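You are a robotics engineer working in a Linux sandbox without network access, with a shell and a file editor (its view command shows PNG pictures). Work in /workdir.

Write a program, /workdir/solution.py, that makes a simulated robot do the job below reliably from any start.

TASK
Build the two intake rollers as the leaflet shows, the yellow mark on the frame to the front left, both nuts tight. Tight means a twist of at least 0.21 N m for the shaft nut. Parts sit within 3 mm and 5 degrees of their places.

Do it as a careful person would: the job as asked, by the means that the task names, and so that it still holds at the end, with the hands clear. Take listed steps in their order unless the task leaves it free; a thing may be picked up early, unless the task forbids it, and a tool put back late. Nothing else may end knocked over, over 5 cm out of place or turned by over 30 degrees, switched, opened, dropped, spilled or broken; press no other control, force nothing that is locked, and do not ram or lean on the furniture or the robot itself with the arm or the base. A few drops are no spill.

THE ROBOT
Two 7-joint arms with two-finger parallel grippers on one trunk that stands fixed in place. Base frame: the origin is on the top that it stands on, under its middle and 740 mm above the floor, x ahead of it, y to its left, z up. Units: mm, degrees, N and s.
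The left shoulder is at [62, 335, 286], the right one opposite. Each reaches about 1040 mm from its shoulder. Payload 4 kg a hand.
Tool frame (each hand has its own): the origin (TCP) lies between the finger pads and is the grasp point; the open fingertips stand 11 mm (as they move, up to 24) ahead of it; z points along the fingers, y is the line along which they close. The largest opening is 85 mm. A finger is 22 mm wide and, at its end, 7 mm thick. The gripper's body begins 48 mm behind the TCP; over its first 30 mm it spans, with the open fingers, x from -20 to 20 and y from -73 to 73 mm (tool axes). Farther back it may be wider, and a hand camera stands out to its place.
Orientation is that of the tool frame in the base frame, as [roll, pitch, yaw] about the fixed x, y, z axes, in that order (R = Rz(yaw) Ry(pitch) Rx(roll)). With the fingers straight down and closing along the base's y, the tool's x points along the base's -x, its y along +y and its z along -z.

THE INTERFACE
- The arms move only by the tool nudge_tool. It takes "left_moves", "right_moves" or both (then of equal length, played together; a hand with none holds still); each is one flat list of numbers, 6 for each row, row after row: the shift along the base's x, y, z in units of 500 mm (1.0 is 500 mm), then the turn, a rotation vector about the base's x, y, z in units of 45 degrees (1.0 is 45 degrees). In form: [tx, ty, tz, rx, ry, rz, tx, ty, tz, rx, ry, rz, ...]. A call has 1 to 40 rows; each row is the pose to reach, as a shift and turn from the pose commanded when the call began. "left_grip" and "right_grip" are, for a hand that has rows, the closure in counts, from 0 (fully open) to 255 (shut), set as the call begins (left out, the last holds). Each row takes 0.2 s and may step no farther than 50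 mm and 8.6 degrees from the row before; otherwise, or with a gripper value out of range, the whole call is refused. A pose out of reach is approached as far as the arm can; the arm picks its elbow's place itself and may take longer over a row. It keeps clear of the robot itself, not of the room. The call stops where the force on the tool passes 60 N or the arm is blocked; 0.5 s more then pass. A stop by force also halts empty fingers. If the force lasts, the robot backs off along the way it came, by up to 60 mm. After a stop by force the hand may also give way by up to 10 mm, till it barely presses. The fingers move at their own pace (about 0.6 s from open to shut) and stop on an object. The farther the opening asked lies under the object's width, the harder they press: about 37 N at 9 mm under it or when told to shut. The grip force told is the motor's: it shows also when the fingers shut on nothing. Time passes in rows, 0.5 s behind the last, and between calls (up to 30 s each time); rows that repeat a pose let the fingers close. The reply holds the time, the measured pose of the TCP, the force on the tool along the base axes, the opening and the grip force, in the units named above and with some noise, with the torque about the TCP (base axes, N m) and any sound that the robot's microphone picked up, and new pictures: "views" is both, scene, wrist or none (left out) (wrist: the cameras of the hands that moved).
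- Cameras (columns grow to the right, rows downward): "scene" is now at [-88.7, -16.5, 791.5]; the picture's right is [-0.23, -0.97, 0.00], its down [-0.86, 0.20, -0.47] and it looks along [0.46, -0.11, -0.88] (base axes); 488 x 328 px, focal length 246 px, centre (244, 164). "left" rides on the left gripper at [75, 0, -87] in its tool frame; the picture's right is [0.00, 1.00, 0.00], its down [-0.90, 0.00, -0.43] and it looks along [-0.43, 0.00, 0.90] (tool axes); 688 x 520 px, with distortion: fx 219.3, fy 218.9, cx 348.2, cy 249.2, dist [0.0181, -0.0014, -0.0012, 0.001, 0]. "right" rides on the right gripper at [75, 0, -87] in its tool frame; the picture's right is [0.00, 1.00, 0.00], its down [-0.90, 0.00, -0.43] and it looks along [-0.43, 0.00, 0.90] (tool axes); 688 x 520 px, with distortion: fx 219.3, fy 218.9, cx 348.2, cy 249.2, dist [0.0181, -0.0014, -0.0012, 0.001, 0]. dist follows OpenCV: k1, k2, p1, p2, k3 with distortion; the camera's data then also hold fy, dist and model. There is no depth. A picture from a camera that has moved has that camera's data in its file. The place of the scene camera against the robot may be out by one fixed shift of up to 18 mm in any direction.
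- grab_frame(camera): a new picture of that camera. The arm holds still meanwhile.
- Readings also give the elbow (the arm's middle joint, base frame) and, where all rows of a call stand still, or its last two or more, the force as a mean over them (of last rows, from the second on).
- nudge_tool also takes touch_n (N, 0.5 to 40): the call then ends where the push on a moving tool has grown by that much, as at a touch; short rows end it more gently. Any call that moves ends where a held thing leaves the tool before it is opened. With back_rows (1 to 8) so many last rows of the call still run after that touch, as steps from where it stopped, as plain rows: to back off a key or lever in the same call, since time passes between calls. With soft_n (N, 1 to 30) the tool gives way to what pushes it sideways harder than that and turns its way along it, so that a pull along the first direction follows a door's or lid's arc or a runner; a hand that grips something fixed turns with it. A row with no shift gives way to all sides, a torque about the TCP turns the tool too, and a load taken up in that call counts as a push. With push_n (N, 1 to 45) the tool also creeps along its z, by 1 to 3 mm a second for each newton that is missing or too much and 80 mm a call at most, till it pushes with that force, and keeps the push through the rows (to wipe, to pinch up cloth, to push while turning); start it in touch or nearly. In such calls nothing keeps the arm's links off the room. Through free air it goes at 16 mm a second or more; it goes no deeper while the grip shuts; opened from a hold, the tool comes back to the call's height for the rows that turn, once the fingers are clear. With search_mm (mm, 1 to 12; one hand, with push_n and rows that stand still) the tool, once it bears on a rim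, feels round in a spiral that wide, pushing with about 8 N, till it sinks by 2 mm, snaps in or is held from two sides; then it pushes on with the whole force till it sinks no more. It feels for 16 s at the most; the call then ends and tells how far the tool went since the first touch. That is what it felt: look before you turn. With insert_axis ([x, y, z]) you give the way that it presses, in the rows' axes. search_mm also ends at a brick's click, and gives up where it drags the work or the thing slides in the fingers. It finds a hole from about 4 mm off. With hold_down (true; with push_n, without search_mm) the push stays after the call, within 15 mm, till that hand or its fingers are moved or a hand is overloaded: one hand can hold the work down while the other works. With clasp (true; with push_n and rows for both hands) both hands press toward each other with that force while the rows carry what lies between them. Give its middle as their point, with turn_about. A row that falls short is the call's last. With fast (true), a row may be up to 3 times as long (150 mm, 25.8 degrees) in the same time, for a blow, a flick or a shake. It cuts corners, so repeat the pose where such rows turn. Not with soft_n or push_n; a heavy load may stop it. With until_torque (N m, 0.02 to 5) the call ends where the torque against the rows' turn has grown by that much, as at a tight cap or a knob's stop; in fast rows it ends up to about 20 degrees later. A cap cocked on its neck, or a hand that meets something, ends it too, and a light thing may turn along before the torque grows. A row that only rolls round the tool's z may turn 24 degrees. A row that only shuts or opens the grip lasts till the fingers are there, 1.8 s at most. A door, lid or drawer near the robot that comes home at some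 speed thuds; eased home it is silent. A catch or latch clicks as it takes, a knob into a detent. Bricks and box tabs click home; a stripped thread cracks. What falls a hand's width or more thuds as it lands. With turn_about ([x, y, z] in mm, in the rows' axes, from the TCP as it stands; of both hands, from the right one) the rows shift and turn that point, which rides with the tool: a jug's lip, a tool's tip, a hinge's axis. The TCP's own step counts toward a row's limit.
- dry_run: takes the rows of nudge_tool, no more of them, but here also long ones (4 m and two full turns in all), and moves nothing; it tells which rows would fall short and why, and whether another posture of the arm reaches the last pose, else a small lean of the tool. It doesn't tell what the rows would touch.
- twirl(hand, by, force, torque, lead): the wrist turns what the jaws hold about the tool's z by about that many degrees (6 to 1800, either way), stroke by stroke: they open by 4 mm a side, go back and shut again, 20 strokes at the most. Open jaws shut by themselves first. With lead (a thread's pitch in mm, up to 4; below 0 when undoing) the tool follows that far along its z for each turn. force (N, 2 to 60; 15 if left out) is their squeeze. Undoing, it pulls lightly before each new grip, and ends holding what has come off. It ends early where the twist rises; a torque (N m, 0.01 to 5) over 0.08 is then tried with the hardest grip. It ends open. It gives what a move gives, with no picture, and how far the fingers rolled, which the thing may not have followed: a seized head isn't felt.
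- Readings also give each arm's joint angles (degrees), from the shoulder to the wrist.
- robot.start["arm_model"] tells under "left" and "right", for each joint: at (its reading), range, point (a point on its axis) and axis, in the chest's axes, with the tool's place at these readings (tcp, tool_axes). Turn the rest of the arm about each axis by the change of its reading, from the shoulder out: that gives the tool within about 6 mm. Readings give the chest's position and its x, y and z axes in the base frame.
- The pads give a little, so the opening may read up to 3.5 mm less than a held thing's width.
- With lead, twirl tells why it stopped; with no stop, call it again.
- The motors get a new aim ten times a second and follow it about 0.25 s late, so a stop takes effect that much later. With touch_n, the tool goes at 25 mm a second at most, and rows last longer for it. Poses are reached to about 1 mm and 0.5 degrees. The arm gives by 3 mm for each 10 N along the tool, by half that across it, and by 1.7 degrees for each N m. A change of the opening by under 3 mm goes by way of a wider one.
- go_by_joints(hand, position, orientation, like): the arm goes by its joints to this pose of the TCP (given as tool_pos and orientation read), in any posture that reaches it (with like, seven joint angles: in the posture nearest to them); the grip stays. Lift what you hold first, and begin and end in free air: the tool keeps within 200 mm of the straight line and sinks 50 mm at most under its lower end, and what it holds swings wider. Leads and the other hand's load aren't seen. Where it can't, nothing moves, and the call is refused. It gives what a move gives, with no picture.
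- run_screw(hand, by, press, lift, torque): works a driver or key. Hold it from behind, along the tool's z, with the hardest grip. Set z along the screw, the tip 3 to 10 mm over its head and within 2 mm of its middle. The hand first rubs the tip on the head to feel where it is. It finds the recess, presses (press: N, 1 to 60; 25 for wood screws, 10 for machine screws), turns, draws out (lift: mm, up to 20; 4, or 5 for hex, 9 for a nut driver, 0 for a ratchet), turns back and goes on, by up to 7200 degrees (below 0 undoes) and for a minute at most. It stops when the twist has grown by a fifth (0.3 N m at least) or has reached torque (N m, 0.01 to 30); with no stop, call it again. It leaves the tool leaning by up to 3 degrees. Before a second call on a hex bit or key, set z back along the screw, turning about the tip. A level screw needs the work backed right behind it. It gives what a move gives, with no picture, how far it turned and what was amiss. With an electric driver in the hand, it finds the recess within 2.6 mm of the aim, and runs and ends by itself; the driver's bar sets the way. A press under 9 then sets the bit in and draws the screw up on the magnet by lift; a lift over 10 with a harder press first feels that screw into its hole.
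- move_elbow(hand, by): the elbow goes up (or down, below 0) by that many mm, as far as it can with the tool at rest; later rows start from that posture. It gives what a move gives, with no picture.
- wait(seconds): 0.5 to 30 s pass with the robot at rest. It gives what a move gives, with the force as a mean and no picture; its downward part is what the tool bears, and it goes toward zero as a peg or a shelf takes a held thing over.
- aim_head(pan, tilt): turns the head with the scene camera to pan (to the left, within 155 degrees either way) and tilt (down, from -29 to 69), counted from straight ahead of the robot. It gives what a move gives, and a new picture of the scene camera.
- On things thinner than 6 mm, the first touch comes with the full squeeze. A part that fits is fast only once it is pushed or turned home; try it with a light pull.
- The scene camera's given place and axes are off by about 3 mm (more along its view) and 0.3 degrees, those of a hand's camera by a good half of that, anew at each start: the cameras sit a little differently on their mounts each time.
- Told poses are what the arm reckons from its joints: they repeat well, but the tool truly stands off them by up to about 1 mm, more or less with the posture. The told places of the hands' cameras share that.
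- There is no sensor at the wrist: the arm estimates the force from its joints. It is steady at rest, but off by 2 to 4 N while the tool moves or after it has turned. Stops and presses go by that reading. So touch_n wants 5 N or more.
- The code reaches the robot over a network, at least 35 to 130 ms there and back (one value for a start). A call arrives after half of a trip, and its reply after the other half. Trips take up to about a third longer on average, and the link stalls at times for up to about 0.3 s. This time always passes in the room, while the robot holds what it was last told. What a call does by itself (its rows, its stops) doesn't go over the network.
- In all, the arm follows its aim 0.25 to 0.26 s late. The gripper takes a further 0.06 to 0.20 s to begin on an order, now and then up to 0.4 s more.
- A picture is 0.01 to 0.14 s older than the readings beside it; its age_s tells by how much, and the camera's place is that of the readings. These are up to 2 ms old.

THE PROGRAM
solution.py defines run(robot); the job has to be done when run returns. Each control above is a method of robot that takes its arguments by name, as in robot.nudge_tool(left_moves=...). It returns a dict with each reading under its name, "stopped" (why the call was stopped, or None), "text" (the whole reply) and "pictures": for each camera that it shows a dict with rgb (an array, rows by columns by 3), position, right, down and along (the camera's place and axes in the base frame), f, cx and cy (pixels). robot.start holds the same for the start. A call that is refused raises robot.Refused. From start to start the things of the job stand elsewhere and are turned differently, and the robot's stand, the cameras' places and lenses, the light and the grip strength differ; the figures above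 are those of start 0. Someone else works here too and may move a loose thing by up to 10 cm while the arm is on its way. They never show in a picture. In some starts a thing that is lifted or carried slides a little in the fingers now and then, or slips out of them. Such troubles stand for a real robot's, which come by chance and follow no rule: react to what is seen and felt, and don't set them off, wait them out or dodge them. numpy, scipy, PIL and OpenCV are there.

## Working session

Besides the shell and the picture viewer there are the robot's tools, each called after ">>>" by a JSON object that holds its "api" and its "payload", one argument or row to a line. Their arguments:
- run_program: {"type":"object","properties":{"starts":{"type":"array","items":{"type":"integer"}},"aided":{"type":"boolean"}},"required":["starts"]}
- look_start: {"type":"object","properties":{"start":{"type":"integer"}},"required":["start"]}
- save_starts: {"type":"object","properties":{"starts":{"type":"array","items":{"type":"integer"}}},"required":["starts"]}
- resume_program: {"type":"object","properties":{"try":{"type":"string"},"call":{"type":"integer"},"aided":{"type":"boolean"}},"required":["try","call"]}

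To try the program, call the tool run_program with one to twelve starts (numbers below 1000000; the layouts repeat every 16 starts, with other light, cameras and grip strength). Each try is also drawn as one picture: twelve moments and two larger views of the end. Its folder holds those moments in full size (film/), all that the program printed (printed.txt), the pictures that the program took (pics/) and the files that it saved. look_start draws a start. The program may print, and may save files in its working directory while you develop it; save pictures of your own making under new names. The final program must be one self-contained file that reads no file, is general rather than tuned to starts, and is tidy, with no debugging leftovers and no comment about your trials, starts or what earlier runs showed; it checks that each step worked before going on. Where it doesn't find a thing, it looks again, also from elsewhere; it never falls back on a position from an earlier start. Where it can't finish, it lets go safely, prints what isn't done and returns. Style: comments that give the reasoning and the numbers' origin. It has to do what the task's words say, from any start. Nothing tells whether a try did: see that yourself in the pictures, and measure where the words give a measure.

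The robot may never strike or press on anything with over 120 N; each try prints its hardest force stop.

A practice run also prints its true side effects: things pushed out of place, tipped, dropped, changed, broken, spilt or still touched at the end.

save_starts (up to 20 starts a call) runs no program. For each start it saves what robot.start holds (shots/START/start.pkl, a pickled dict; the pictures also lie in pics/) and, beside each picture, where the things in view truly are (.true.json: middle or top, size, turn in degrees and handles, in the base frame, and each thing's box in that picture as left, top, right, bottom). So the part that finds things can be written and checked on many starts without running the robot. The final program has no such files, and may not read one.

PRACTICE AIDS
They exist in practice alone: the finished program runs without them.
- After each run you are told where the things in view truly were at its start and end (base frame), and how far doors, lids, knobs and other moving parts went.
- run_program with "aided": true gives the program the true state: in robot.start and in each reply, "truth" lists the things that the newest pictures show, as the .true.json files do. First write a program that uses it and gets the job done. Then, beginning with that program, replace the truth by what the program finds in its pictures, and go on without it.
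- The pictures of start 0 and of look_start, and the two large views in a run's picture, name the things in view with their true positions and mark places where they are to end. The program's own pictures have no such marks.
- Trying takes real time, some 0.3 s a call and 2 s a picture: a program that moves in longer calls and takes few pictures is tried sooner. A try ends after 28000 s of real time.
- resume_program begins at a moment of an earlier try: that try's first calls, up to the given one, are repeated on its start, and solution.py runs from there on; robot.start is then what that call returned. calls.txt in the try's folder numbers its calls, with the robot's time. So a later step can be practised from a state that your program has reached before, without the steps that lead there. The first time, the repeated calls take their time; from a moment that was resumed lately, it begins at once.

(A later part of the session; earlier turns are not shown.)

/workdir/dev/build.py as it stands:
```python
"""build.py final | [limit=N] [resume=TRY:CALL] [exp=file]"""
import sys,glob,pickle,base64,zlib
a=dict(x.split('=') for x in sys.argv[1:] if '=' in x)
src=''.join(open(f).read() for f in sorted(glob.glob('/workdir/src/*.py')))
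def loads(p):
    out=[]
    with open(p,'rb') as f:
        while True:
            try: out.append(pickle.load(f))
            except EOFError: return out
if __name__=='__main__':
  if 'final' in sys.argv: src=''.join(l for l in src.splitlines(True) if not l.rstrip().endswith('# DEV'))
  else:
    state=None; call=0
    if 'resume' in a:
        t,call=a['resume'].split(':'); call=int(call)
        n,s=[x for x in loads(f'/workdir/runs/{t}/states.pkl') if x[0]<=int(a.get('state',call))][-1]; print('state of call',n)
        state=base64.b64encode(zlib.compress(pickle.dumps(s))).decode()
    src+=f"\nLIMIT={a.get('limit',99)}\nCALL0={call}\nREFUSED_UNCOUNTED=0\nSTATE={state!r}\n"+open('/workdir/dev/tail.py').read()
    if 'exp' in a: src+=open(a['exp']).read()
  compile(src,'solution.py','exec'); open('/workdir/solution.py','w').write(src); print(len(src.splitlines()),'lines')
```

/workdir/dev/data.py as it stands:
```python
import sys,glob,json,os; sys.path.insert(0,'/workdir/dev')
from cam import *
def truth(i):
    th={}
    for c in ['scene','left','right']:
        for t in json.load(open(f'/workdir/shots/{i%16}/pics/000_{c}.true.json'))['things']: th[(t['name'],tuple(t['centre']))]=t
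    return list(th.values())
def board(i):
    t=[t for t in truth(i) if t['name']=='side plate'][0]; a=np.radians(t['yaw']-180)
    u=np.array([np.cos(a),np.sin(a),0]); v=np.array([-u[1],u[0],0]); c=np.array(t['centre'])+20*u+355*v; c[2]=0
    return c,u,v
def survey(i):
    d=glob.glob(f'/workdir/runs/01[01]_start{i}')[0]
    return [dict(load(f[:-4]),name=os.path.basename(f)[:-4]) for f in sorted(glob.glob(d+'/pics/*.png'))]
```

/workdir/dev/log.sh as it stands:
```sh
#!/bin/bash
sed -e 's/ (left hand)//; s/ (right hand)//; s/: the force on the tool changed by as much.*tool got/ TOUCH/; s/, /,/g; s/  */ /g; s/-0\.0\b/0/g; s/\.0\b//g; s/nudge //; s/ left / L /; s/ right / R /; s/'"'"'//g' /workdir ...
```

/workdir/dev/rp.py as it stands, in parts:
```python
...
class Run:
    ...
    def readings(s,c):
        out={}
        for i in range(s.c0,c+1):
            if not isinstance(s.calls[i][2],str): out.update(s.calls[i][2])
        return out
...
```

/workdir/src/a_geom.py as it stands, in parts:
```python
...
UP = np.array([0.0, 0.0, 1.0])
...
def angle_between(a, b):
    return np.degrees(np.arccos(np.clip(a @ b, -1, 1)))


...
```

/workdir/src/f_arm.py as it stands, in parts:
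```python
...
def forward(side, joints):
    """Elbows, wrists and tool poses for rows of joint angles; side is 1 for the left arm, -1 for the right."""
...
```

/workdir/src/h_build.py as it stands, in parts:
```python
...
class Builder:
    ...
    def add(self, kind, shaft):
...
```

```bash
cd /workdir/dev && cat lib.py | head -40; cat > t8.py <<'E'
from rp import *
import glob
np.set_printoptions(precision=0,suppress=True,linewidth=200)
for d in sorted(glob.glob('/workdir/runs/01[2-7]_*')):
    try: R=Run(os.path.basename(d))
    except Exception as e: continue
    for c,(ctl,k,r) in R.calls.items():
        if ctl=='go_by_joints':
            h=k['hand']; rd=R.readings(c-1); q0=np.array(rd[h+'_joint angles']); q1=np.array(k['like'])
            side=1 if h=='left' else -1
            cross=q0[5]*q1[5]<0
            if isinstance(r,str):
                line=np.linspace(q0,q1,40); T=forward(side,line)[2]; P=T[:,:3,3]
                stray=np.linalg.norm(P-np.linspace(P[0],P[-1],40),axis=1).max()
                print(R.name,c,h,q0,q1,P[0],P[-1],'stray %.0f sink %.0f'%(stray,min(P[0,2],P[-1,2])-P[:,2].min()),'tilt',np.array([angle_between(t[:3,2],-UP) for t in T[::6]]),'op',rd[h+'_opening'], np.array(k['orientation']))
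E
python3 t8.py
```

```text
import sys,glob,os,json,time,pickle
sys.path.insert(0,'/workdir/dev')
for f in sorted(glob.glob('/workdir/src/*.py')): exec(compile(open(f).read(),f,'exec'))
import data, cam
def log(*a): pass
def checkpoint(b): pass
np.set_printoptions(precision=2,suppress=True,linewidth=200)
def sviews(i):
    out=[]
    for p in data.survey(i):
        if p['name'][:3]=='001': continue
        v=View(p,opening=None if 'scene' in p['name'] else 85); v.name=p['name']; out.append(v)
    return out
def crop(v,centre,half,sc,outl=(),raw=False):
    c=np.round(centre).astype(int)
    M=np.array([[sc,0,sc*(half-c[0])],[0,sc,sc*(half-c[1])]],float)
    im=cv2.warpAffine(np.clip(v.rgb*(1 if raw else v.gain),0,255).astype(np.uint8),M,(int(2*half*sc),)*2,flags=cv2.INTER_CUBIC)
    for px,col in outl:
        for p in px: cv2.circle(im,tuple(np.round((p*sc+M[:,2])*4).astype(int)),3,col,-1,cv2.LINE_AA,2)
    return im
def sheet(ims,cols,path='/workdir/dev/a.png'):
    ims=list(ims); ims+=[ims[0]*0]*(-len(ims)%cols)
    cv2.imwrite(path,np.vstack([np.hstack(ims[k:k+cols]) for k in range(0,len(ims),cols)])[:,:,::-1])
def label(im,t,y=11):
    cv2.putText(im,t,(2,y),0,0.38,(0,0,0),2); cv2.putText(im,t,(2,y),0,0.38,(255,255,0),1); return im
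013_start2 100 right [ 14.  46.   2.  64. -42.  71.  98.] [ 40.  44.   1.  68. -90.   3.  91.] [626.  -9. 228.] [725. 230. 353.] stray 66 sink 0 tilt [38. 44. 51. 57. 62. 66. 68.] op 50.0 [179. -68.  43.]
013_start2 102 right [ 14.  46.   2.  64. -42.  71.  98.] [ 40.  44.   1.  68. -90.   3.  91.] [626.  -9. 228.] [725. 230. 353.] stray 66 sink 0 tilt [38. 44. 51. 57. 62. 66. 68.] op 50.0 [179. -68.  43.]
013_start2 104 right [ 14.  46.   2.  64. -42.  71.  98.] [ 40.  44.   1.  68. -90.   3.  91.] [626.  -9. 228.] [725. 230. 353.] stray 66 sink 0 tilt [38. 44. 51. 57. 62. 66. 68.] op 50.0 [179. -68.  43.]
013_start2 106 right [ 14.  46.   2.  64. -42.  71.  98.] [ 40.  44.   1.  68. -90.   3.  91.] [626.  -9. 228.] [725. 230. 353.] stray 66 sink 0 tilt [38. 44. 51. 57. 62. 66. 68.] op 50.0 [179. -68.  43.]
013_start2 108 right [ 14.  46.   2.  64. -42.  71.  98.] [ 40.  44.   1.  68. -90.   3.  91.] [626.  -9. 228.] [725. 230. 353.] stray 66 sink 0 tilt [38. 44. 51. 57. 62. 66. 68.] op 50.0 [179. -68.  43.]
013_start2 110 right [ 14.  46.   2.  64. -42.  71.  98.] [ 40.  44.   1.  68. -90.   3.  91.] [626.  -9. 228.] [725. 230. 353.] stray 66 sink 0 tilt [38. 44. 51. 57. 62. 66. 68.] op 50.0 [179. -68.  43.]
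017_start26 170 right [ 39.  52.  -7.  53. -74.  19.  85.] [  58.   41.   -0.   74. -139.  -71.   73.] [666. 356. 381.] [518.  38. 228.] stray 123 sink 0 tilt [73. 74. 72. 66. 58. 49. 41.] op 50.0 [-180.  -38.  -34.]
017_start26 270 right [ 16.  35.  -3.  86. 134. -58. -78.] [ 44.  36.  -1.  84.  76.  21. -95.] [524.  30. 229.] [676. 126. 297.] stray 93 sink 0 tilt [40. 46. 51. 56. 59. 59. 58.] op 50.7 [-170.  -56.    8.]
017_start26 273 right [ 18.  35.  -0.  86.  78. -22. -22.] [18. 35. -1. 86. 11. 21. 45.] [755.  20. 340.] [ 728. -124.  221.] stray 67 sink 0 tilt [66. 66. 64. 60. 55. 48. 41.] op 50.7 [147. -18.  78.]
017_start26 275 right [ 18.  35.  -0.  86.  78. -22. -22.] [ -3.  46. -43.  86.  42.  20.  23.] [755.  20. 340.] [697.  -3. 194.] stray 40 sink 0 tilt [66. 64. 62. 58. 54. 49. 44.] op 50.7 [154. -33.  85.]
017_start27 245 left [  50.   26.   36.   97.  141.  -49. -126.] [  46.   29.   12.   89.   64.   22. -101.] [517.  41. 232.] [696.  -3. 345.] stray 116 sink 0 tilt [23. 36. 47. 56. 61. 63. 60.] op 21.6 [154. -54.  23.]
017_start27 247 left [  50.   26.   36.   97.  141.  -49. -126.] [31. 28. 12. 91. 30. 20.  4.] [517.  41. 232.] [715. 140. 296.] stray 156 sink 0 tilt [23. 38. 51. 59. 62. 60. 52.] op 21.6 [-141.  -28.  -61.]
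017_start27 255 left [ 44.  45.  45.  72.  78. -34.  -8.] [35. 47. 27. 63. 36. 21. 50.] [810. -38. 370.] [881. 141. 340.] stray 63 sink 0 tilt [66. 70. 73. 74. 73. 70. 66.] op 21.6 [-119.   20.  -92.]
```

```bash
cd /workdir/dev && cat > t8.py <<'E'
from rp import *
import glob
np.set_printoptions(precision=0,suppress=True,linewidth=200)
n=0;nc=0;seen=set()
for d in sorted(glob.glob('/workdir/runs/01[2-7]_*')):
    try: R=Run(os.path.basename(d))
    except Exception as e: continue
    for c,(ctl,k,r) in R.calls.items():
        if ctl=='go_by_joints':
            h=k['hand']; rd=R.readings(c-1); q0=np.array(rd[h+'_joint angles']); q1=np.array(k['like'])
            side=1 if h=='left' else -1
            cross=q0[5]*q1[5]<0; n+=1; nc+=cross
            key=tuple(np.r_[q0,q1].round())
            if key in seen: continue
            seen.add(key)
            held=rd[h+'_grip_force']>5
            if isinstance(r,str) or abs(q1[5])<29 or (cross and held):
                line=np.linspace(q0,q1,40); T=forward(side,line)[2]; P=T[:,:3,3]
                stray=np.linalg.norm(P-np.linspace(P[0],P[-1],40),axis=1).max()
                print('REF' if isinstance(r,str) else 'ok ',R.name[-2:],c,h[0],'held' if held else '    ',q0[4:],q1[4:],'stray %.0f sink %.0f'%(stray,min(P[0,2],P[-1,2])-P[:,2].min()),'tilt',np.array([angle_between(t[:3,2],-UP) for t in T[::13]]), '' if isinstance(r,str) else (np.abs(np.array(r[h+'_joint angles'])-q1).max().round(), round(r['clock']-rd['clock'],1), np.abs(q1-q0).max().round()))
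print(n,nc)
E
python3 t8.py
```

```text
ok  t2 38 l      [  6.  55. -37.] [ 74.  -7. -51.] stray 117 sink 0 tilt [26. 47. 64. 70.] (np.float64(2.0), 4.2, np.float64(67.0))
ok  t2 50 l      [  6.  55. -37.] [ 72.  -6. -51.] stray 113 sink 0 tilt [26. 47. 63. 70.] (np.float64(4.0), 4.2, np.float64(66.0))
REF t2 100 r held [-42.  71.  98.] [-90.   3.  91.] stray 66 sink 0 tilt [38. 52. 64. 68.] 
ok  t3 123 l      [  48.   54. -112.] [ 96. -14. -89.] stray 146 sink 0 tilt [51. 67. 75. 73.] (np.float64(1.0), 4.4, np.float64(69.0))
ok  t3 203 l      [138. -70. -65.] [  71.    2. -111.] stray 128 sink 0 tilt [37. 47. 57. 58.] (np.float64(6.0), 5.7, np.float64(72.0))
ok  t3 242 l      [  40.   68. -113.] [ 87.   4. -90.] stray 65 sink 0 tilt [38. 46. 53. 56.] (np.float64(3.0), 4.5, np.float64(65.0))
ok  t3 269 r      [  42.   54. -105.] [  68.   20. -101.] stray 51 sink 0 tilt [47. 57. 66. 73.] (np.float64(1.0), 2.5, np.float64(34.0))
ok  t3 270 r      [  68.   20. -101.] [ 93. -12. -97.] stray 44 sink 0 tilt [73. 77. 79. 78.] (np.float64(2.0), 3.1, np.float64(32.0))
ok  t3 311 r      [140. -56. -67.] [ 48.  22. -29.] stray 149 sink 0 tilt [44. 69. 74. 56.] (np.float64(1.0), 5.4, np.float64(91.0))
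ok  t3 342 l      [145. -55. -56.] [43. 21. 46.] stray 153 sink 0 tilt [39. 65. 72. 55.] (np.float64(2.0), 6.8, np.float64(103.0))
ok  20 23 l      [  33.   90. -120.] [ 77.  24. -95.] stray 95 sink 0 tilt [38. 45. 52. 56.] (np.float64(1.0), 4.1, np.float64(66.0))
ok  20 62 l      [123. -81. -59.] [ 98. -22. -68.] stray 37 sink 3 tilt [37. 43. 51. 58.] (np.float64(1.0), 5.2, np.float64(60.0))
ok  20 234 r      [-45.  62. 104.] [-79.  22. 119.] stray 34 sink 0 tilt [39. 50. 61. 70.] (np.float64(2.0), 3.3, np.float64(39.0))
ok  21 247 l      [ 52.  44. -98.] [112. -20. -62.] stray 92 sink 0 tilt [38. 49. 54. 51.] (np.float64(1.0), 4.4, np.float64(64.0))
ok  21 315 l      [146. -56. -74.] [ 95. -21. -43.] stray 59 sink 0 tilt [39. 54. 66. 72.] (np.float64(2.0), 3.3, np.float64(51.0))
ok  21 316 l      [ 97. -21. -45.] [32. 21. -6.] stray 90 sink 0 tilt [72. 73. 64. 48.] (np.float64(2.0), 3.9, np.float64(64.0))
ok  21 390 l      [-31.  78. 114.] [-68.  21. 112.] stray 40 sink 0 tilt [38. 47. 59. 67.] (np.float64(3.0), 5.2, np.float64(57.0))
ok  21 430 l      [-113.  -74.  122.] [-56.  20.  10.] stray 107 sink 0 tilt [63. 56. 55. 47.] (np.float64(2.0), 6.4, np.float64(112.0))
ok  23 118 l      [  26.   93. -118.] [ 74.  21. -96.] stray 65 sink 0 tilt [38. 46. 60. 70.] (np.float64(2.0), 4.4, np.float64(72.0))
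ok  23 237 l      [143. -88. -55.] [ 94. -22. -54.] stray 76 sink 0 tilt [39. 46. 60. 71.] (np.float64(1.0), 4.5, np.float64(66.0))
ok  24 153 r      [-31.  56. 130.] [-100.  -21.   78.] stray 117 sink 0 tilt [37. 58. 66. 60.] (np.float64(2.0), 4.6, np.float64(77.0))
ok  24 215 r      [-137.  -69.  117.] [-92. -23.  97.] stray 53 sink 0 tilt [37. 52. 64. 73.] (np.float64(1.0), 3.9, np.float64(46.0))
ok  24 216 r      [-92. -22.  97.] [-49.  20.  78.] stray 49 sink 0 tilt [72. 74. 70. 61.] (np.float64(3.0), 3.0, np.float64(43.0))
ok  25 130 l      [  44.   70. -114.] [ 78.  21. -96.] stray 39 sink 0 tilt [37. 43. 49. 54.] (np.float64(0.0), 5.3, np.float64(48.0))
ok  25 188 l      [126. -63. -69.] [ 70.  22. -85.] stray 111 sink 0 tilt [38. 51. 61. 60.] (np.float64(1.0), 6.5, np.float64(85.0))
ok  25 228 l      [21. 87. 67.] [-47.  23.  68.] stray 84 sink 25 tilt [22. 10. 34. 53.] (np.float64(3.0), 4.0, np.float64(69.0))
ok  25 235 l      [-133.  -58.   70.] [-70.  20.  41.] stray 98 sink 0 tilt [38. 51. 60. 58.] (np.float64(2.0), 4.6, np.float64(78.0))
ok  25 268 l      [  6.  91. -76.] [ 61.  23. -71.] stray 84 sink 23 tilt [22. 14. 39. 61.] (np.float64(1.0), 4.2, np.float64(69.0))
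ok  25 269 l      [ 60.  22. -70.] [101. -26. -68.] stray 53 sink 0 tilt [61. 70. 73. 69.] (np.float64(1.0), 3.2, np.float64(48.0))
ok  25 276 l      [140. -76. -63.] [101. -27. -67.] stray 44 sink 0 tilt [38. 47. 59. 68.] (np.float64(2.0), 3.2, np.float64(49.0))
ok  25 277 l      [ 99. -28. -66.] [ 62.  22. -71.] stray 51 sink 0 tilt [69. 72. 70. 60.] (np.float64(1.0), 3.2, np.float64(50.0))
ok  26 169 r held [-33.  84.  93.] [-76.  21.  85.] stray 57 sink 0 tilt [38. 52. 65. 73.] (np.float64(3.0), 4.7, np.float64(63.0))
REF 26 170 r held [-74.  19.  85.] [-139.  -71.   73.] stray 123 sink 0 tilt [73. 71. 55. 38.] 
ok  26 206 l      [  42.   67. -111.] [ -4.  20. -81.] stray 56 sink 28 tilt [38. 22. 27. 44.] (np.float64(0.0), 3.2, np.float64(47.0))
ok  26 227 l      [-144.  -90.   58.] [-99. -21.  80.] stray 74 sink 0 tilt [38. 45. 57. 64.] (np.float64(3.0), 4.6, np.float64(69.0))
ok  26 248 r      [  37.   54. -104.] [  63.   20. -109.] stray 87 sink 0 tilt [44. 54. 64. 72.] (np.float64(3.0), 2.6, np.float64(37.0))
ok  26 249 r      [  59.   20. -107.] [  95.  -21. -116.] stray 145 sink 0 tilt [71. 78. 80. 77.] (np.float64(2.0), 2.9, np.float64(44.0))
REF 26 270 r held [134. -58. -78.] [ 76.  21. -95.] stray 93 sink 0 tilt [40. 52. 59. 57.] 
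ok  26 272 r held [134. -58. -78.] [ 77. -21. -21.] stray 51 sink 0 tilt [40. 53. 62. 66.] (np.float64(2.0), 5.1, np.float64(58.0))
REF 26 273 r held [ 78. -22. -22.] [11. 21. 45.] stray 67 sink 0 tilt [66. 63. 53. 38.] 
REF 26 275 r held [ 78. -22. -22.] [42. 20. 23.] stray 40 sink 0 tilt [66. 61. 52. 41.] 
ok  26 289 l      [-36.  55. 124.] [-99. -24.  77.] stray 112 sink 0 tilt [41. 64. 76. 72.] (np.float64(2.0), 4.9, np.float64(80.0))
ok  26 317 r      [-133.  -55.   74.] [-103.  -20.   48.] stray 35 sink 0 tilt [50. 60. 68. 73.] (np.float64(1.0), 2.6, np.float64(34.0))
ok  26 318 r      [-103.  -20.   48.] [-65.  23.  14.] stray 57 sink 0 tilt [73. 74. 71. 63.] (np.float64(1.0), 3.1, np.float64(43.0))
ok  26 326 l      [-136.  -55.   93.] [-109.  -21.   90.] stray 63 sink 0 tilt [47. 57. 66. 73.] (np.float64(1.0), 3.2, np.float64(34.0))
ok  26 327 l      [-110.  -21.   92.] [-75.  22.  87.] stray 104 sink 0 tilt [72. 78. 78. 73.] (np.float64(2.0), 3.0, np.float64(43.0))
ok  27 172 l      [  33.   54. -112.] [  63.   23. -103.] stray 63 sink 0 tilt [40. 50. 59. 65.] (np.float64(1.0), 2.3, np.float64(34.0))
ok  27 173 l      [  64.   23. -104.] [106. -22. -91.] stray 151 sink 0 tilt [65. 69. 67. 59.] (np.float64(1.0), 3.2, np.float64(49.0))
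ok  27 199 l      [ 118.  -49. -116.] [  47.   20. -133.] stray 118 sink 0 tilt [38. 64. 75. 67.] (np.float64(2.0), 4.5, np.float64(71.0))
ok  27 206 l      [ -15.   69. -141.] [  35.   20. -128.] stray 59 sink 1 tilt [22. 32. 50. 66.] (np.float64(5.0), 3.1, np.float64(50.0))
REF 27 245 l held [ 141.  -49. -126.] [  64.   22. -101.] stray 116 sink 0 tilt [23. 49. 62. 58.] 
REF 27 247 l held [ 141.  -49. -126.] [30. 20.  4.] stray 156 sink 0 tilt [23. 53. 62. 46.] 
REF 27 255 l held [ 78. -34.  -8.] [36. 21. 50.] stray 63 sink 0 tilt [66. 74. 73. 63.] 
363 43
```

```bash
cd /workdir && dev/log.sh 017_start24 | sed -n '296,404p' | cut -c1-250
```

```text
seat [0.2 0 -55.8] 2.63 2.39 [-2.9 0.2 -1.5]
#189 t331 R 2 [0 0 0 0 0 0] {right_grip: 158} -> [493.1 -156.1 137] F [-2.4 0.7 -1] op 32.30
#190 t332 R 3 [0 0 30 0 0 0] -> [493.1 -156.2 167.2] F [-1.7 0.1 0.6] op 32.30
#191 t333 R 3 [0 0 60.8 0 0 0] -> [493.3 -156.6 227.8] F [0.3 -1.1 0.5] op 32.30
== checkpoint 191 (5 4) clock 333.00 real 509
#192 t337 go_by R -> [556 -530 302.6] F [-0.3 0.9 0.4] op 32.30 [-0.9 0.2 -1 -0.3 0.2 -0.3 0.3]
#193 t339 go_by R -> [294.9 -863.1 415.3] F [0 -0.1 -1.4] op 32.30 [0.1 -0.1 0.3 0.3 0.1 0.4 -0.2]
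travel L [563.4 256.4 40.6] cost 0.00 [0] (1) [29 40 0 77 35 82 -123] [29 56 0 84 39 63 -138]
#194 t343 go_by L -> [563.4 256.4 227.5] F [1.2 2.3 0.9] op 60.70 [0.9 0 1.8 0.1 -0.8 -0.6 0.4]
#195 t345 L 5 [-8.4 -79.5 -126.9 -0.1 0.2 -0.1] {left_grip: 148} -> [555 177 100.7] F [1.4 1.8 0.7] op 36.10
#196 pic left
#197 t346 L 3 [8.4 79.4 -0.1 -0.1 -0.1 0.3] -> [563.4 256.6 101.1] F [2.2 0.9 0] op 36.10
#198 pic left
board [-0.5 -2.2] 0.85
found ((short [564.7 262.4 18.3] 0.00 0.69 (0.93 0.96)))
travel L [564 256 40.6] cost 0.00 [0] () [29 40 0 76 35 82 -123] [29 56 0 84 39 63 -138]
#199 t348 L 2 [0.6 -0.6 -20.5 0.3 -0.3 -0.3] {left_grip: 148} -> [563.7 256 80.8] F [1.6 2.3 1] op 36.10
#200 t351 L 10 [0.3 0 -40.2 -0.3 0.3 0.3] {touch_n: 8} -> [564.1 255.8 40.1] F [-1.6 -1.5 -0.6] op 36.10
#201 t352 L 2 [0 0 0 0 0 0] {left_grip: 220} -> [564 255.8 40.1] F [-1.2 -1.3 -0.6] op 11.70
== TROUBLE short the fingers did not close on the part
#202 t353 L 2 [0 0 0 0 0 0] {left_grip: 189} -> [564 255.8 40] F [-1.2 -1.4 -0.8] op 21.60
#203 t356 L 14 [0 0 188 0 0 0] -> [564.1 255.8 228.7] F [-2.9 -0.8 -1.4] op 21.60
#204 pic left
board [0.2 0.1] 0.96
found ((short [365 265.9 22.6] 90.00 41.24 (0.53 0.45)) (long [379.3 266.5 24.7] 0.00 59.54 (0.37 0.90)))
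#205 t362 go_by L -> [310 845.9 398.4] F [0 -1.6 0] op 21.60 [2.4 -0.2 3.4 0.4 -1 -0.8 0.9]
travel R [669.5 -18.2 33.4] cost 15.00 [16.2] (1 1) [42 48 0 59 -141 -68 119] [42 62 0 68 -132 -51 100]
#206 t364 go_by R -> [674.8 -529.5 329.8] F [-0.9 -0.8 -1.2] op 32.30 [-1.4 0.3 -2.7 -0.3 1.9 -1 -1.1]
#207 t367 go_by R -> [668.9 -17.7 227.8] F [-1.9 -0.7 0.8] op 32.30 [-1.7 0.2 -4 -0.2 3.2 -1.2 -1.7]
#208 t369 R 5 [-77.2 18.3 -134.4 0 0.1 0.2] {right_grip: 148} -> [592.5 -0.8 93.5] F [0.5 -2 0.2] op 36.30
#209 pic right
#210 t370 R 3 [77 -17.4 -0.1 0.1 -0.1 -0.2] -> [669.9 -17.7 93.3] F [-2.4 0.3 -0.9] op 36.30
#211 pic right
board [-0.8 0] 0.62
found ((short [675 -23.9 6.3] 0.00 0.08 (0.74 0.83)) (long [687 -35.1 10.6] 90.00 46.57 (0.32 0.69)))
== TROUBLE short no hand finds a clear way to it
#212 t372 R 2 [0 0 0 0 0 0] {right_grip: 116} -> [669.6 -17.5 93.7] F [-2.7 0.8 -0.6] op 46.40
#213 t375 R 10 [0 0 134.3 0 0 0] -> [668.9 -17.3 227.9] F [-1.7 -1.5 1.8] op 46.40
#214 pic right
board [0.6 0] 0.89
found ()
travel R [448.8 -8.2 57] cost 98.21 [0] (1 1 1) [50 40 0 68 17 87 48] [50 52 0 79 19 65 41]
#215 t378 go_by R -> [760.9 204.4 394.7] F [-4 -2.1 2.8] op 46.40 [0.3 0.1 0.7 0 -0.5 0.4 -0.1]
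#216 t382 go_by R -> [574.2 344.4 345.5] F [-0.3 -2.5 0.3] op 46.40 [0.8 0 1.8 0.3 -3.1 0.4 2.2]
#217 t386 go_by R -> [449 -8.4 228.3] F [-1.9 1 -0.9] op 46.40 [-0.6 0 -0.6 -0.2 0.2 0.1 -0.1]
#218 t387 R 5 [-38.4 -70.1 -111.3 -0.1 -0.1 0.2] {right_grip: 148} -> [409.5 -78.8 116.5] F [-1.2 -0.7 -1.1] op 36.30
#219 pic right
#220 t389 R 4 [39.3 70.6 0.5 0.1 -0.2 -0.4] -> [449.2 -7.4 116.8] F [1.3 -1.1 -2.6] op 36.30
#221 pic right
board [0.8 0] 0.78
found ()
board [0 0] 0.78
found ((orange [510.4 74.6 21.5] 0.00 10.20 (0.85 0.79)) (short [472.3 -120.6 38.6] 90.00 14.60 (0.61 0.60)))
travel R [472.2 -120.2 56.2] cost 76.91 [17.9] (2 2) [33 27 0 87 10 69 67] [33 41 0 99 14 44 61]
#222 t393 R 4 [0 0 111.2 0 0 0] -> [449.8 -8.2 228.5] F [-2.7 -0.6 -2.1] op 36.30
#223 t395 R 4 [22.4 -112 -0.5 11.7 2.9 3.2] -> [471.8 -119.7 227.7] F [-2.4 0.8 -2.5] op 36.30
#224 t396 R 5 [-69.2 -40 -111.5 -0.2 0.1 0.1] {right_grip: 148} -> [402.2 -159.5 116.4] F [-0.3 -1.3 -1.6] op 36.30
#225 pic right
#226 t398 R 4 [70 39.3 -0.2 0.1 0 0.1] -> [472.9 -120.4 116.5] F [-1.2 -1.4 -0.5] op 36.30
#227 pic right
board [0.1 0] 0.47
found ()
board [0 0] 0.48
found ((long [462.3 -29.2 42.2] 71.49 2.55 (0.56 0.46)))
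#228 t402 R 4 [0 0 111.5 0 0 0] -> [472.7 -120.8 227.9] F [-0.4 -1.2 -2.8] op 36.30
#229 t406 go_by R -> [373 -799.8 369.9] F [-1.2 -0.6 -0.5] op 36.30 [-0.6 0.1 -0.5 -0.2 0 0.2 0.4]
travel L [360.5 265.1 40.2] cost 102.99 [12.3] (1) [9 12 0 109 -4 68 -18] [9 34 0 123 -6 32 -14]
#230 t412 go_by L -> [360.7 265.1 227.8] F [0.2 -0.4 -1.3] op 21.60 [-0.2 0.1 -0.1 -0.1 0.3 0.2 -0.2]
#231 t414 L 5 [-78.6 -15.6 -127.6 -0.2 -0.1 -0.1] {left_grip: 148} -> [281.6 249.6 100.4] F [-1.3 -2.4 -0.9] op 35.60
#232 pic left
#233 t415 L 4 [78.9 15.5 -0.2 0.3 0.1 0] -> [361.1 265.5 100] F [-2.2 -0.9 -1.3] op 35.60
#234 pic left
board [0.2 1.6] 0.88
found ((nut [424.7 239.6 19] 0.00 0.70 (0.78 0.82)) (long [378.8 267.9 24.7] 0.00 59.37 (0.32 0.87)))
board [0 0] 0.87
found ((nut [424.7 239.6 19] 0.00 0.70 (0.78 0.82)) (nut [475.8 244.6 19] 0.00 59.33 (0.90 0.78)) (long [378.8 267.9 24.7] 0.00 59.37 (0.32 0.87)))
== TROUBLE short no hand finds a clear way to it
#235 t418 L 2 [0 0 0 0 0 0] {left_grip: 118} -> [361 265.3 100.3] F [-2 -0.9 -1.4] op 45.50
#236 t421 L 10 [0 0 127.7 0 0 0] -> [360.7 265.1 228.2] F [-1.8 -1.2 -1.8] op 45.50
#237 pic left
board [0.1 -0.6] 0.93
found ((orange [511.9 74 21.5] 0.00 9.53 (0.81 0.91)) (nut [475.9 244.3 19] 0.00 59.74 (0.45 0.87)) (nut [424.8 239.3 19] 0.00 0.13 (0.28 0.91)) (short [377.1 267 22.6] 90.00 43.28 (0.43 0.59)))
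#238 t426 go_by L -> [424 741.9 358] F [-1.6 -0.8 -1.2] op 45.50 [2 0 3.1 0 -1.4 0.2 1.4]
travel R [371.3 265.6 41] cost 82.79 [0] (1 1) [71 45 0 58 20 66 116] [71 57 0 70 27 44 104]
#239 t429 go_by R -> [686 -281.7 305.7] F [-1.2 0.9 -2.4] op 36.30 [-0.2 0 0 0 0 -0.1 0.2]
#240 t432 go_by R -> [371 265.7 228.2] F [2 1.2 -3.5] op 36.30 [-1.1 -0.1 -2.1 0.2 1.7 0 -0.7]
#241 t434 R 5 [78.1 18.3 -127.2 -0.1 0.1 -0.2] {right_grip: 148} -> [449.4 283.6 100.3] F [1.7 4 -4.6] op 36.30
#242 pic right
#243 t435 R 4 [-78.1 -18 0.7 0.1 -0.1 0] -> [370.9 265.6 101.6] F [2.5 2.5 -5.5] op 36.30
#244 pic right
board [-0.8 0.3] 0.80
found ((nut [424.1 240.1 19] 0.00 59.96 (0.90 0.80)) (long [378.3 267.5 24.7] 0.00 59.19 (0.41 0.81)))
board [0 0] 0.80
found ((nut [474.3 245.1 19] 0.00 0.68 (0.43 0.89)) (nut [424.1 240.1 19] 0.00 59.96 (0.90 0.80)) (long [378.3 267.5 24.7] 0.00 59.19 (0.41 0.81)))
== TROUBLE short no hand finds a clear way to it
#245 t439 R 2 [0 0 0 0 0 0] {right_grip: 116} -> [371.2 265.8 101.7] F [2.5 2.4 -5.8] op 46.40
#246 t441 R 10 [0 0 126.3 0 0 0] -> [371.3 266.2 227.6] F [0.9 1 -3.7] op 46.40
#247 pic right
board [0.2 -0.2] 0.90
found ((orange [512.1 74.8 21.5] 0.00 10.60 (0.75 0.76)) (nut [475.4 244.5 19] 0.00 59.89 (0.38 0.93)) (nut [424.9 239.4 19] 0.00 0.32 (0.92 0.89)) (long [378.5 267 24.7] 0.00 0.42 (0.51 0.82)))
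== TROUBLE short no hand finds a clear way to it
#248 pic right
board [-0.1 0] 0.89
found ((orange [512.1 74.9 21.5] 0.00 10.54 (0.75 0.76)) (nut [475.5 244.6 19] 0.00 59.95 (0.39 0.92)) (nut [424.8 239.6 19] 0.00 0.07 (0.92 0.89)) (long [378.2 267 24.7] 0.00 0.50 (0.51 0.83)))
== TROUBLE short no hand finds a clear way to it
#249 pic right
board [0 0] 0.90
found ((orange [512.1 75 21.5] 0.00 10.52 (0.75 0.76)) (nut [475.7 244.7 19] 0.00 59.99 (0.36 0.91)) (nut [424.7 239.7 19] 0.00 0.38 (0.92 0.90)) (long [378.5 267 24.7] 0.00 0.80 (0.51 0.83)))
Traceback (most recent call last):
```

```bash
cd /workdir && python3 dev/rp.py 2 1 - 017_start24:198,204,209,211
```

```text
(no output)
```

View /workdir/dev/a.png

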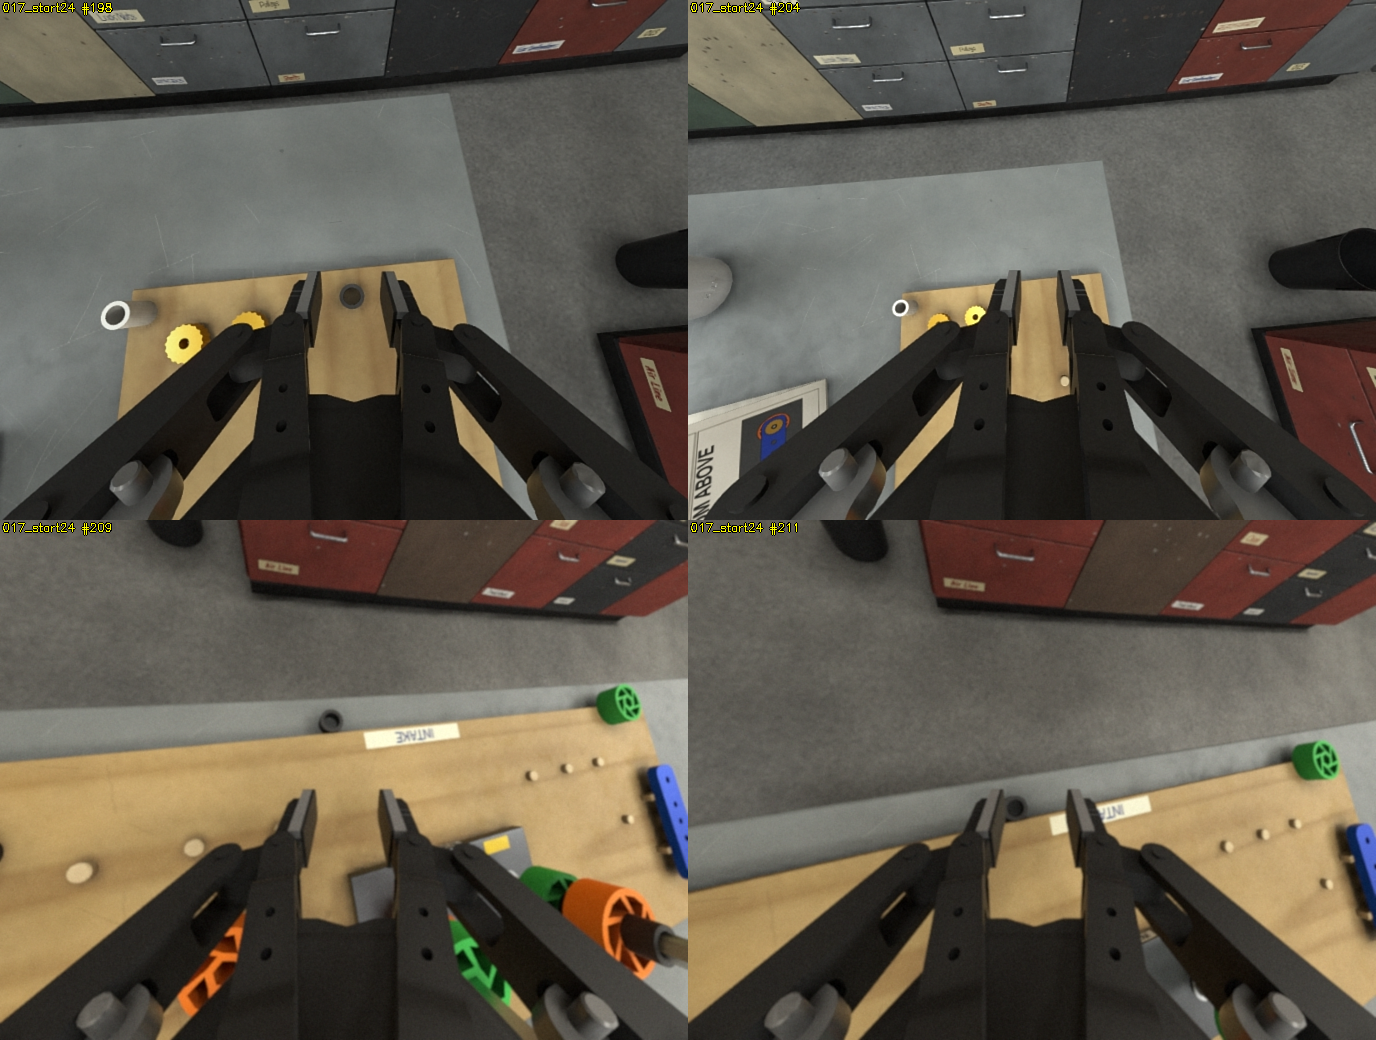

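```bash
cd /workdir && ls runs/017_start21; dev/log.sh 017_start21 | sed -n '12,118p' | grep -E "found|travel|TROUBLE|held" | cut -c1-250; echo ....;  dev/log.sh 017_start21 | sed -n '636,716p' | cut -c1-250
```

```text
calls.txt
film
film.png
log.txt
pics
printed.txt
replies.pkl
solution.py
states.pkl
travel L [410.7 -142.3 46.1] cost 0.00 [0] (1) [72 43 0 70 39 76 -109] [72 58 0 77 45 59 -125]
found ((short [479.5 -120.8 18.3] 0.00 59.73 (0.84 0.97)) (short [417.6 -139 22.6] 90.00 43.32 (0.48 0.55)))
found ((short [479.5 -120.8 18.4] 0.00 59.73 (0.84 0.97)) (short [398.8 -51.3 38.6] 90.00 16.33 (0.50 0.72)) (short [417.6 -139 22.6] 90.00 43.32 (0.48 0.55)) (long [434.4 -320.4 10.6] 90.00 15.17 (0.52 0.43)))
travel L [707.4 271.2 46.1] cost 0.00 [0] (2 1) [22 59 0 36 37 95 -106] [22 70 0 47 37 78 -119]
found ((nut [681.8 318.3 19] 0.00 59.44 (0.37 0.85)) (nut [734.7 238.6 19] 0.00 0.09 (0.51 0.80)) (short [708.9 275.8 22.6] 90.00 46.74 (0.42 0.54)))
found ((orange [794.6 211.3 21.5] 0.00 34.48 (0.75 0.83)) (nut [681.8 318.3 19] 0.00 59.44 (0.37 0.85)) (nut [734.7 238.6 19] 0.00 0.09 (0.51 0.80)) (short [736.7 358.3 6.3] 0.00 0.63 (0.85 0.97)) (short [708.9 275.8 22.6] 90.00 46.74 (0.42 0.54)))
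travel R [448 -333.9 30.8] cost 156.71 [18.8] (1) [-34 44 -35 78 -3 95 136] [-34 62 -35 85 8 73 138]
found ((short [414.2 -334.5 6.3] 0.00 59.55 (0.60 0.51)))
found ((short [292.1 -298.8 22.6] 90.00 54.57 (0.47 0.68)) (short [414.2 -334.5 6.3] 0.00 59.55 (0.60 0.51)) (long [419.6 -146.3 24.7] 0.00 0.67 (0.55 0.43)))
travel R [423.9 -151.1 46.1] cost 36.26 [0] (2 2) [-17 37 -35 90 -14 78 122] [-17 56 -35 97 -4 55 125]
found ((orange [339.7 -155.5 21.5] 0.00 19.12 (0.89 0.79)) (short [482.3 -121.6 18.4] 0.00 59.83 (0.87 0.97)) (short [419.9 -139.8 22.6] 90.00 30.60 (0.43 0.55)) (short [455.1 -97.4 38.6] 90.00 44.47 (0.30 0.73)))
found ((orange [339.7 -155.5 21.5] 0.00 19.12 (0.89 0.79)) (short [482.3 -121.6 18.4] 0.00 59.83 (0.87 0.97)) (short [264.2 -127.4 18.4] 0.00 58.57 (0.75 0.97)) (short [419.9 -139.8 22.6] 90.00 30.60 (0.43 0.55)) (short [405.9 -54 34.4] 0.00 59.58 (0
travel R [500.5 -205 216.6] cost 21.66 [0] (2 2) [-12 35 -35 81 7 78 122] [-12 36 -35 82 7 77 122]
found ((orange [339.8 -155.3 21.5] 0.00 19.33 (0.82 0.87)) (short [264.1 -127.2 18.4] 0.00 59.63 (0.79 0.97)) (short [482.8 -120.9 18.3] 0.00 0.26 (0.90 0.96)) (short [414.3 -333.7 6.3] 0.00 0.10 (0.76 0.92)) (short [419.9 -139.4 22.4] 90.00 2.08 (0.
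travel R [491.1 -312.6 216.6] cost 21.66 [0] (2 2) [-25 33 -35 84 8 79 134] [-25 34 -35 85 9 78 134]
found ((orange [340.2 -156.1 21.5] 0.00 19.37 (0.84 0.89)) (short [483.1 -121.4 18.4] 0.00 59.99 (0.83 0.97)) (short [414.7 -334.1 6.3] 0.00 59.98 (0.81 0.79)) (short [402.5 -55.8 38.6] 90.00 13.98 (0.72 0.62)) (short [452.1 -97.9 38.6] 90.00 18.07 (
travel R [424.6 -145.3 46.1] cost 0.00 [1.6] (2 2) [-16 37 -35 89 -14 77 121] [-16 56 -35 97 -4 55 124]
found ((orange [339.7 -155.6 21.5] 0.00 19.05 (0.86 0.81)) (short [482.6 -121.6 18.4] 0.00 59.82 (0.87 0.97)) (short [419.4 -140.4 22.6] 90.00 47.93 (0.47 0.62)))
found ((orange [339.7 -155.6 21.5] 0.00 19.05 (0.88 0.81)) (short [264.1 -127.5 18.3] 0.00 58.27 (0.75 0.97)) (short [482.6 -121.6 18.4] 0.00 59.82 (0.87 0.97)) (short [419.4 -140.4 22.6] 90.00 47.93 (0.47 0.62)) (short [405 -54.6 38.6] 90.00 17.47 (
travel R [501.2 -199.2 216.6] cost 21.66 [0] (2 2) [-11 35 -35 80 7 78 122] [-11 36 -35 81 7 77 122]
found ((orange [340.2 -155.5 21.5] 0.00 19.15 (0.78 0.87)) (short [264.5 -127.3 18.3] 0.00 0.18 (0.78 0.97)) (short [483.2 -121.1 18.4] 0.00 0.07 (0.88 0.96)) (short [414.6 -334.1 6.3] 0.00 0.30 (0.76 0.91)) (short [420.4 -139.5 22.4] 90.00 57.01 (0.
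travel R [491.3 -312.4 216.6] cost 21.66 [0] (2 2) [-25 33 -35 84 8 79 134] [-25 34 -35 85 9 78 134]
found ((orange [340.2 -156.2 21.5] 0.00 19.35 (0.84 0.90)) (short [483.2 -121.6 18.3] 0.00 59.81 (0.82 0.97)) (short [414.6 -332.6 10.6] 90.00 34.61 (0.81 0.79)) (short [402.7 -55.6 38.6] 90.00 15.19 (0.73 0.63)) (short [453.9 -97.7 38.6] 90.00 45.68
travel R [424.7 -145.4 46.1] cost 0.00 [1.1] (2 2) [-16 37 -35 89 -14 77 121] [-16 56 -35 97 -4 55 124]
found ((orange [339.4 -155.5 21.5] 0.00 19.28 (0.86 0.83)) (short [482.1 -121.3 18.4] 0.00 59.83 (0.88 0.97)) (long [419.6 -140.1 24.7] 0.00 0.49 (0.43 0.92)))
== TROUBLE long the part is never where it was seen
found ((short [263.9 -127.5 18.4] 0.00 0.28 (0.84 0.97)) (short [419.9 -140 22.6] 90.00 45.33 (0.41 0.78)))
travel R [216.5 -511.3 216.6] cost 21.66 [0] (1) [-63 4 0 120 -12 67 141] [-63 5 0 122 -12 64 141]
....
#396 t708 L 4 [2.3 -1.2 -16.3 9.5 11.8 -0.9] {left_grip: 148} -> [409.9 -333.2 72.7] F [0.6 -0.3 -0.6] op 36.00
#397 t711 L 10 [-0.2 0.3 -40.5 0.3 -0.1 0.2] {touch_n: 8} -> [410 -332.6 31.7] F [-1.4 1 1.1] op 36.00
#398 t712 L 2 [0 0 0 0 0 0] {left_grip: 220} -> [409.9 -332.6 31.7] F [-1.6 0.9 1.1] op 21.20
#399 t715 L 9 [-0.2 -0.3 196.3 -0.2 0 0.2] -> [409.2 -332.7 228.1] F [-0.3 0.7 -0.2] op 21.20
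#400 pic left
held short [-4.7 0.2 19.1] moved [1.9 -1.7 3.2] [0.8 1.1 0.1] 0.54
travel L [437.8 -44.4 161.1] cost 0.00 [189.9] (1) [66 29 0 97 -132 -57 72] [66 35 0 101 -126 -50 62]
#401 t719 go_by L -> [437.7 -44.5 227.7] F [-0.2 -0.9 -0.4] op 21.20 [-2.9 0.2 -4.3 0 2.4 -1.5 -1.7]
#402 t720 L 3 [0.1 0.1 -27.5 -0.1 0.1 -0.1] -> [437.2 -44 200.3] F [-0.6 0.1 -0.2] op 21.20
#403 pic left
held short [-1.7 0.2 16.5] moved [0.7 0.2 4] [-3.2 13.4 -0.6] 0.48
tip [-1.4 -0.7 0]
#404 t722 L 7 [-4.4 -2 -25.7 3.5 -13.6 0.7] {touch_n: 8} -> [433.9 -46.4 178.7] F [-1.4 0.6 1] op 21.20 stopped in row 7 TOUCH
#405 t723 L 9 [-1.1 0.4 -21.1 0.1 0.3 0] {touch_n: 6} -> [434.4 -46.1 178.2] F [0.3 -0.3 -0.3] op 21.20 stopped in row 3 TOUCH
entry [1.7 -0.1 -3] 160.62 [0.3 -0.3 -0.3]
#406 t729 L 25 [0 0 0 0 0 0] {push_n: 4,insert_axis: [0,0,-1]} -> [432.8 -46.1 163.1] F [-2 -0.2 2.4] op 21.20
entry [0 -0.1 -18.1] 145.50 [-2 -0.2 2.4]
#407 t730 L 2 [0.1 -0.5 6.5 0.1 0.2 2.9] -> [433.1 -46.6 168.3] F [-2.2 -0.4 -0.2] op 21.20
#408 t731 L 5 [-0.2 0 -10.7 -0.1 -0.2 0.1] {touch_n: 6} -> [433.7 -46.4 162.5] F [-1 0.3 0.9] op 21.20 stopped in row 5 TOUCH
entry [0.8 0.2 -18.8] 144.88 [-1 0.3 0.9]
#409 t737 L 25 [0 0 0 0 0 0] {push_n: 4,insert_axis: [0,0,-1]} -> [433.6 -46.4 162.4] F [-0.1 0.2 2.9] op 21.20
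entry [0.7 0.2 -18.9] 144.78 [-0.1 0.2 2.9]
#410 t738 L 2 [-0.9 1 7.2 0 0 -5.8] -> [432.4 -45.5 168.4] F [0.6 -0.7 -0.2] op 21.20
#411 t740 L 5 [0.3 0.1 -10.8 0.1 0 0.1] {touch_n: 6} -> [432.6 -45.6 162.4] F [0 0.2 1.7] op 21.20 stopped in row 5 TOUCH
entry [0 -0.2 -18.9] 144.78 [0 0.2 1.7]
#412 t745 L 25 [0 0 0 0 0 0] {push_n: 4,insert_axis: [0,0,-1]} -> [432.5 -45.6 162.3] F [0.3 0.5 2.9] op 21.20
entry [-0.1 -0.2 -18.9] 144.70 [0.3 0.5 2.9]
#413 t746 L 2 [0.4 -1 7.3 0 0.1 6.1] -> [432.9 -46.4 168.4] F [2 0.4 0] op 21.20
== TROUBLE short the ring does not go onto the hexagon
#414 t748 L 5 [0 0 59.6 0 0 0] -> [432.6 -46.4 228.3] F [0.2 0.8 0.1] op 21.20
#415 pic left
held short [-8.8 0.1 22.1] moved [0.2 0.1 -9] [0.3 -1.1 0.1] 0.77
board [0.5 -0.5] 0.77
found ((long [403.8 -46.1 43.1] 63.52 42.17 (0.30 0.55)))
travel L [433.6 -40.7 163.9] cost 0.00 [11.8] () [68 23 0 120 -93 -42 49] [68 32 0 123 -79 -43 31]
#416 t750 L 5 [1 5.7 -25.4 -0.1 1.3 -27] -> [434.1 -41 202.7] F [-0.2 0.6 -0.1] op 21.20
#417 pic left
held short [-8.6 -0.1 21.9] moved [0 0.2 0.2] [0 0.1 0] 0.72
tip [-0.5 0 0]
#418 t751 L 5 [-1.1 0.1 -19 -0.1 -0.5 -0.1] {touch_n: 8} -> [433.1 -41.2 184.2] F [0.1 0.6 0] op 21.20
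#419 t753 L 7 [-0.1 0.3 -17.5 -0.1 0 -0.2] {touch_n: 6} -> [432.7 -40.6 166] F [0 0.1 1.1] op 21.20
entry [-0.2 0.2 -24.2] 139.41 [0 0.1 1.1]
entry [-0.2 0.2 -24.2] 139.41 [0 0.1 1.1]
#420 t754 L 2 [0 0 -4.3 0 0 0] {touch_n: 10} -> [432.6 -40.7 162.6] F [0.5 0 0.5] op 21.20
seat [-0.2 0.1 -27.6] -0.91 0.21 [0.5 0 0.5]
#421 t755 L 2 [0 0 0 0 0 0] {left_grip: 157} -> [432.6 -40.4 162.3] F [0.1 -0.1 -0.3] op 32.50
#422 t757 L 3 [0 0 30 0 0 0] -> [432.1 -40.8 192.4] F [1 0.8 -1.5] op 32.50
#423 t758 L 2 [0 0 35.6 0 0 0] -> [432.3 -40.8 228] F [0.8 0.1 -1.2] op 32.50
== checkpoint 423 (7 6) clock 757.50 real 1223
travel L [385.2 -63.2 56.7] cost 29.17 [9.6] (1) [83 39 0 102 -113 -74 122] [83 60 0 101 -106 -67 101]
#424 t764 go_by L -> [385.3 -63.4 228.3] F [-0.1 0.2 -0.3] op 32.50 [-0.9 0.1 -1.3 0 0.6 -0.7 -0.3]
#425 t765 L 5 [-68.3 42 -111.6 -0.1 0.1 0] {left_grip: 148} -> [317.1 -20.9 116.6] F [0.1 0.7 -0.5] op 35.20
#426 pic left
#427 t767 L 4 [68.1 -42.3 0.1 -0.1 0.1 0] -> [385.2 -63 116.2] F [0.5 0.4 -0.9] op 35.20
#428 pic left
board [1 -1] 0.69
found ()
board [0 0] 0.73
found ()
travel L [578.5 31.7 57] cost 100.05 [19.9] (2 1 1) [20 56 0 57 -20 78 -59] [20 60 0 60 -21 72 -57]
#429 t770 L 4 [0 0 111.8 0 0 0] -> [385.4 -63 228.9] F [-0.7 -0.2 -0.4] op 35.20
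#430 t776 go_by L -> [571.4 -281.5 179.2] F [-1.1 -0.8 -0.2] op 35.20 [-0.9 0 -1.3 0.1 1.8 -0.6 -0.8]
#431 t781 go_by L -> [578.4 32.3 116.5] F [-0.2 0.4 0.2] op 35.20 [-0.1 -0.2 0.3 0.3 -0.4 -0.2 0.7]
#432 t782 L 4 [40.6 -69.6 0.5 0.3 0.1 0.2] {left_grip: 167} -> [618.7 -38.1 117.5] F [-1.4 2 1] op 29.20
#433 pic left
#434 t784 L 4 [-40.2 69.8 -0.5 -0.3 -0.3 0.1] -> [578.8 32.4 117.5] F [-1.2 1 -1] op 29.20
#435 pic left
board [-0.7 0.7] 0.51
found ()
board [0 0] 0.51
found ()
== TROUBLE long no hand finds a clear way to it
#436 t790 L 2 [0 0 0 0 0 0] {left_grip: 136} -> [578.9 32.1 117.4] F [-1.1 0.9 -0.7] op 39.30
#437 t792 L 9 [0 0 110.6 0 0 0] -> [579.3 32.2 227.6] F [-1.1 0.3 -0.2] op 39.30
#438 pic left
board [-0.6 0.6] 0.58
found ()
== TROUBLE long no hand finds a clear way to it
#439 pic left
board [-0.2 0.2] 0.60
found ()
```

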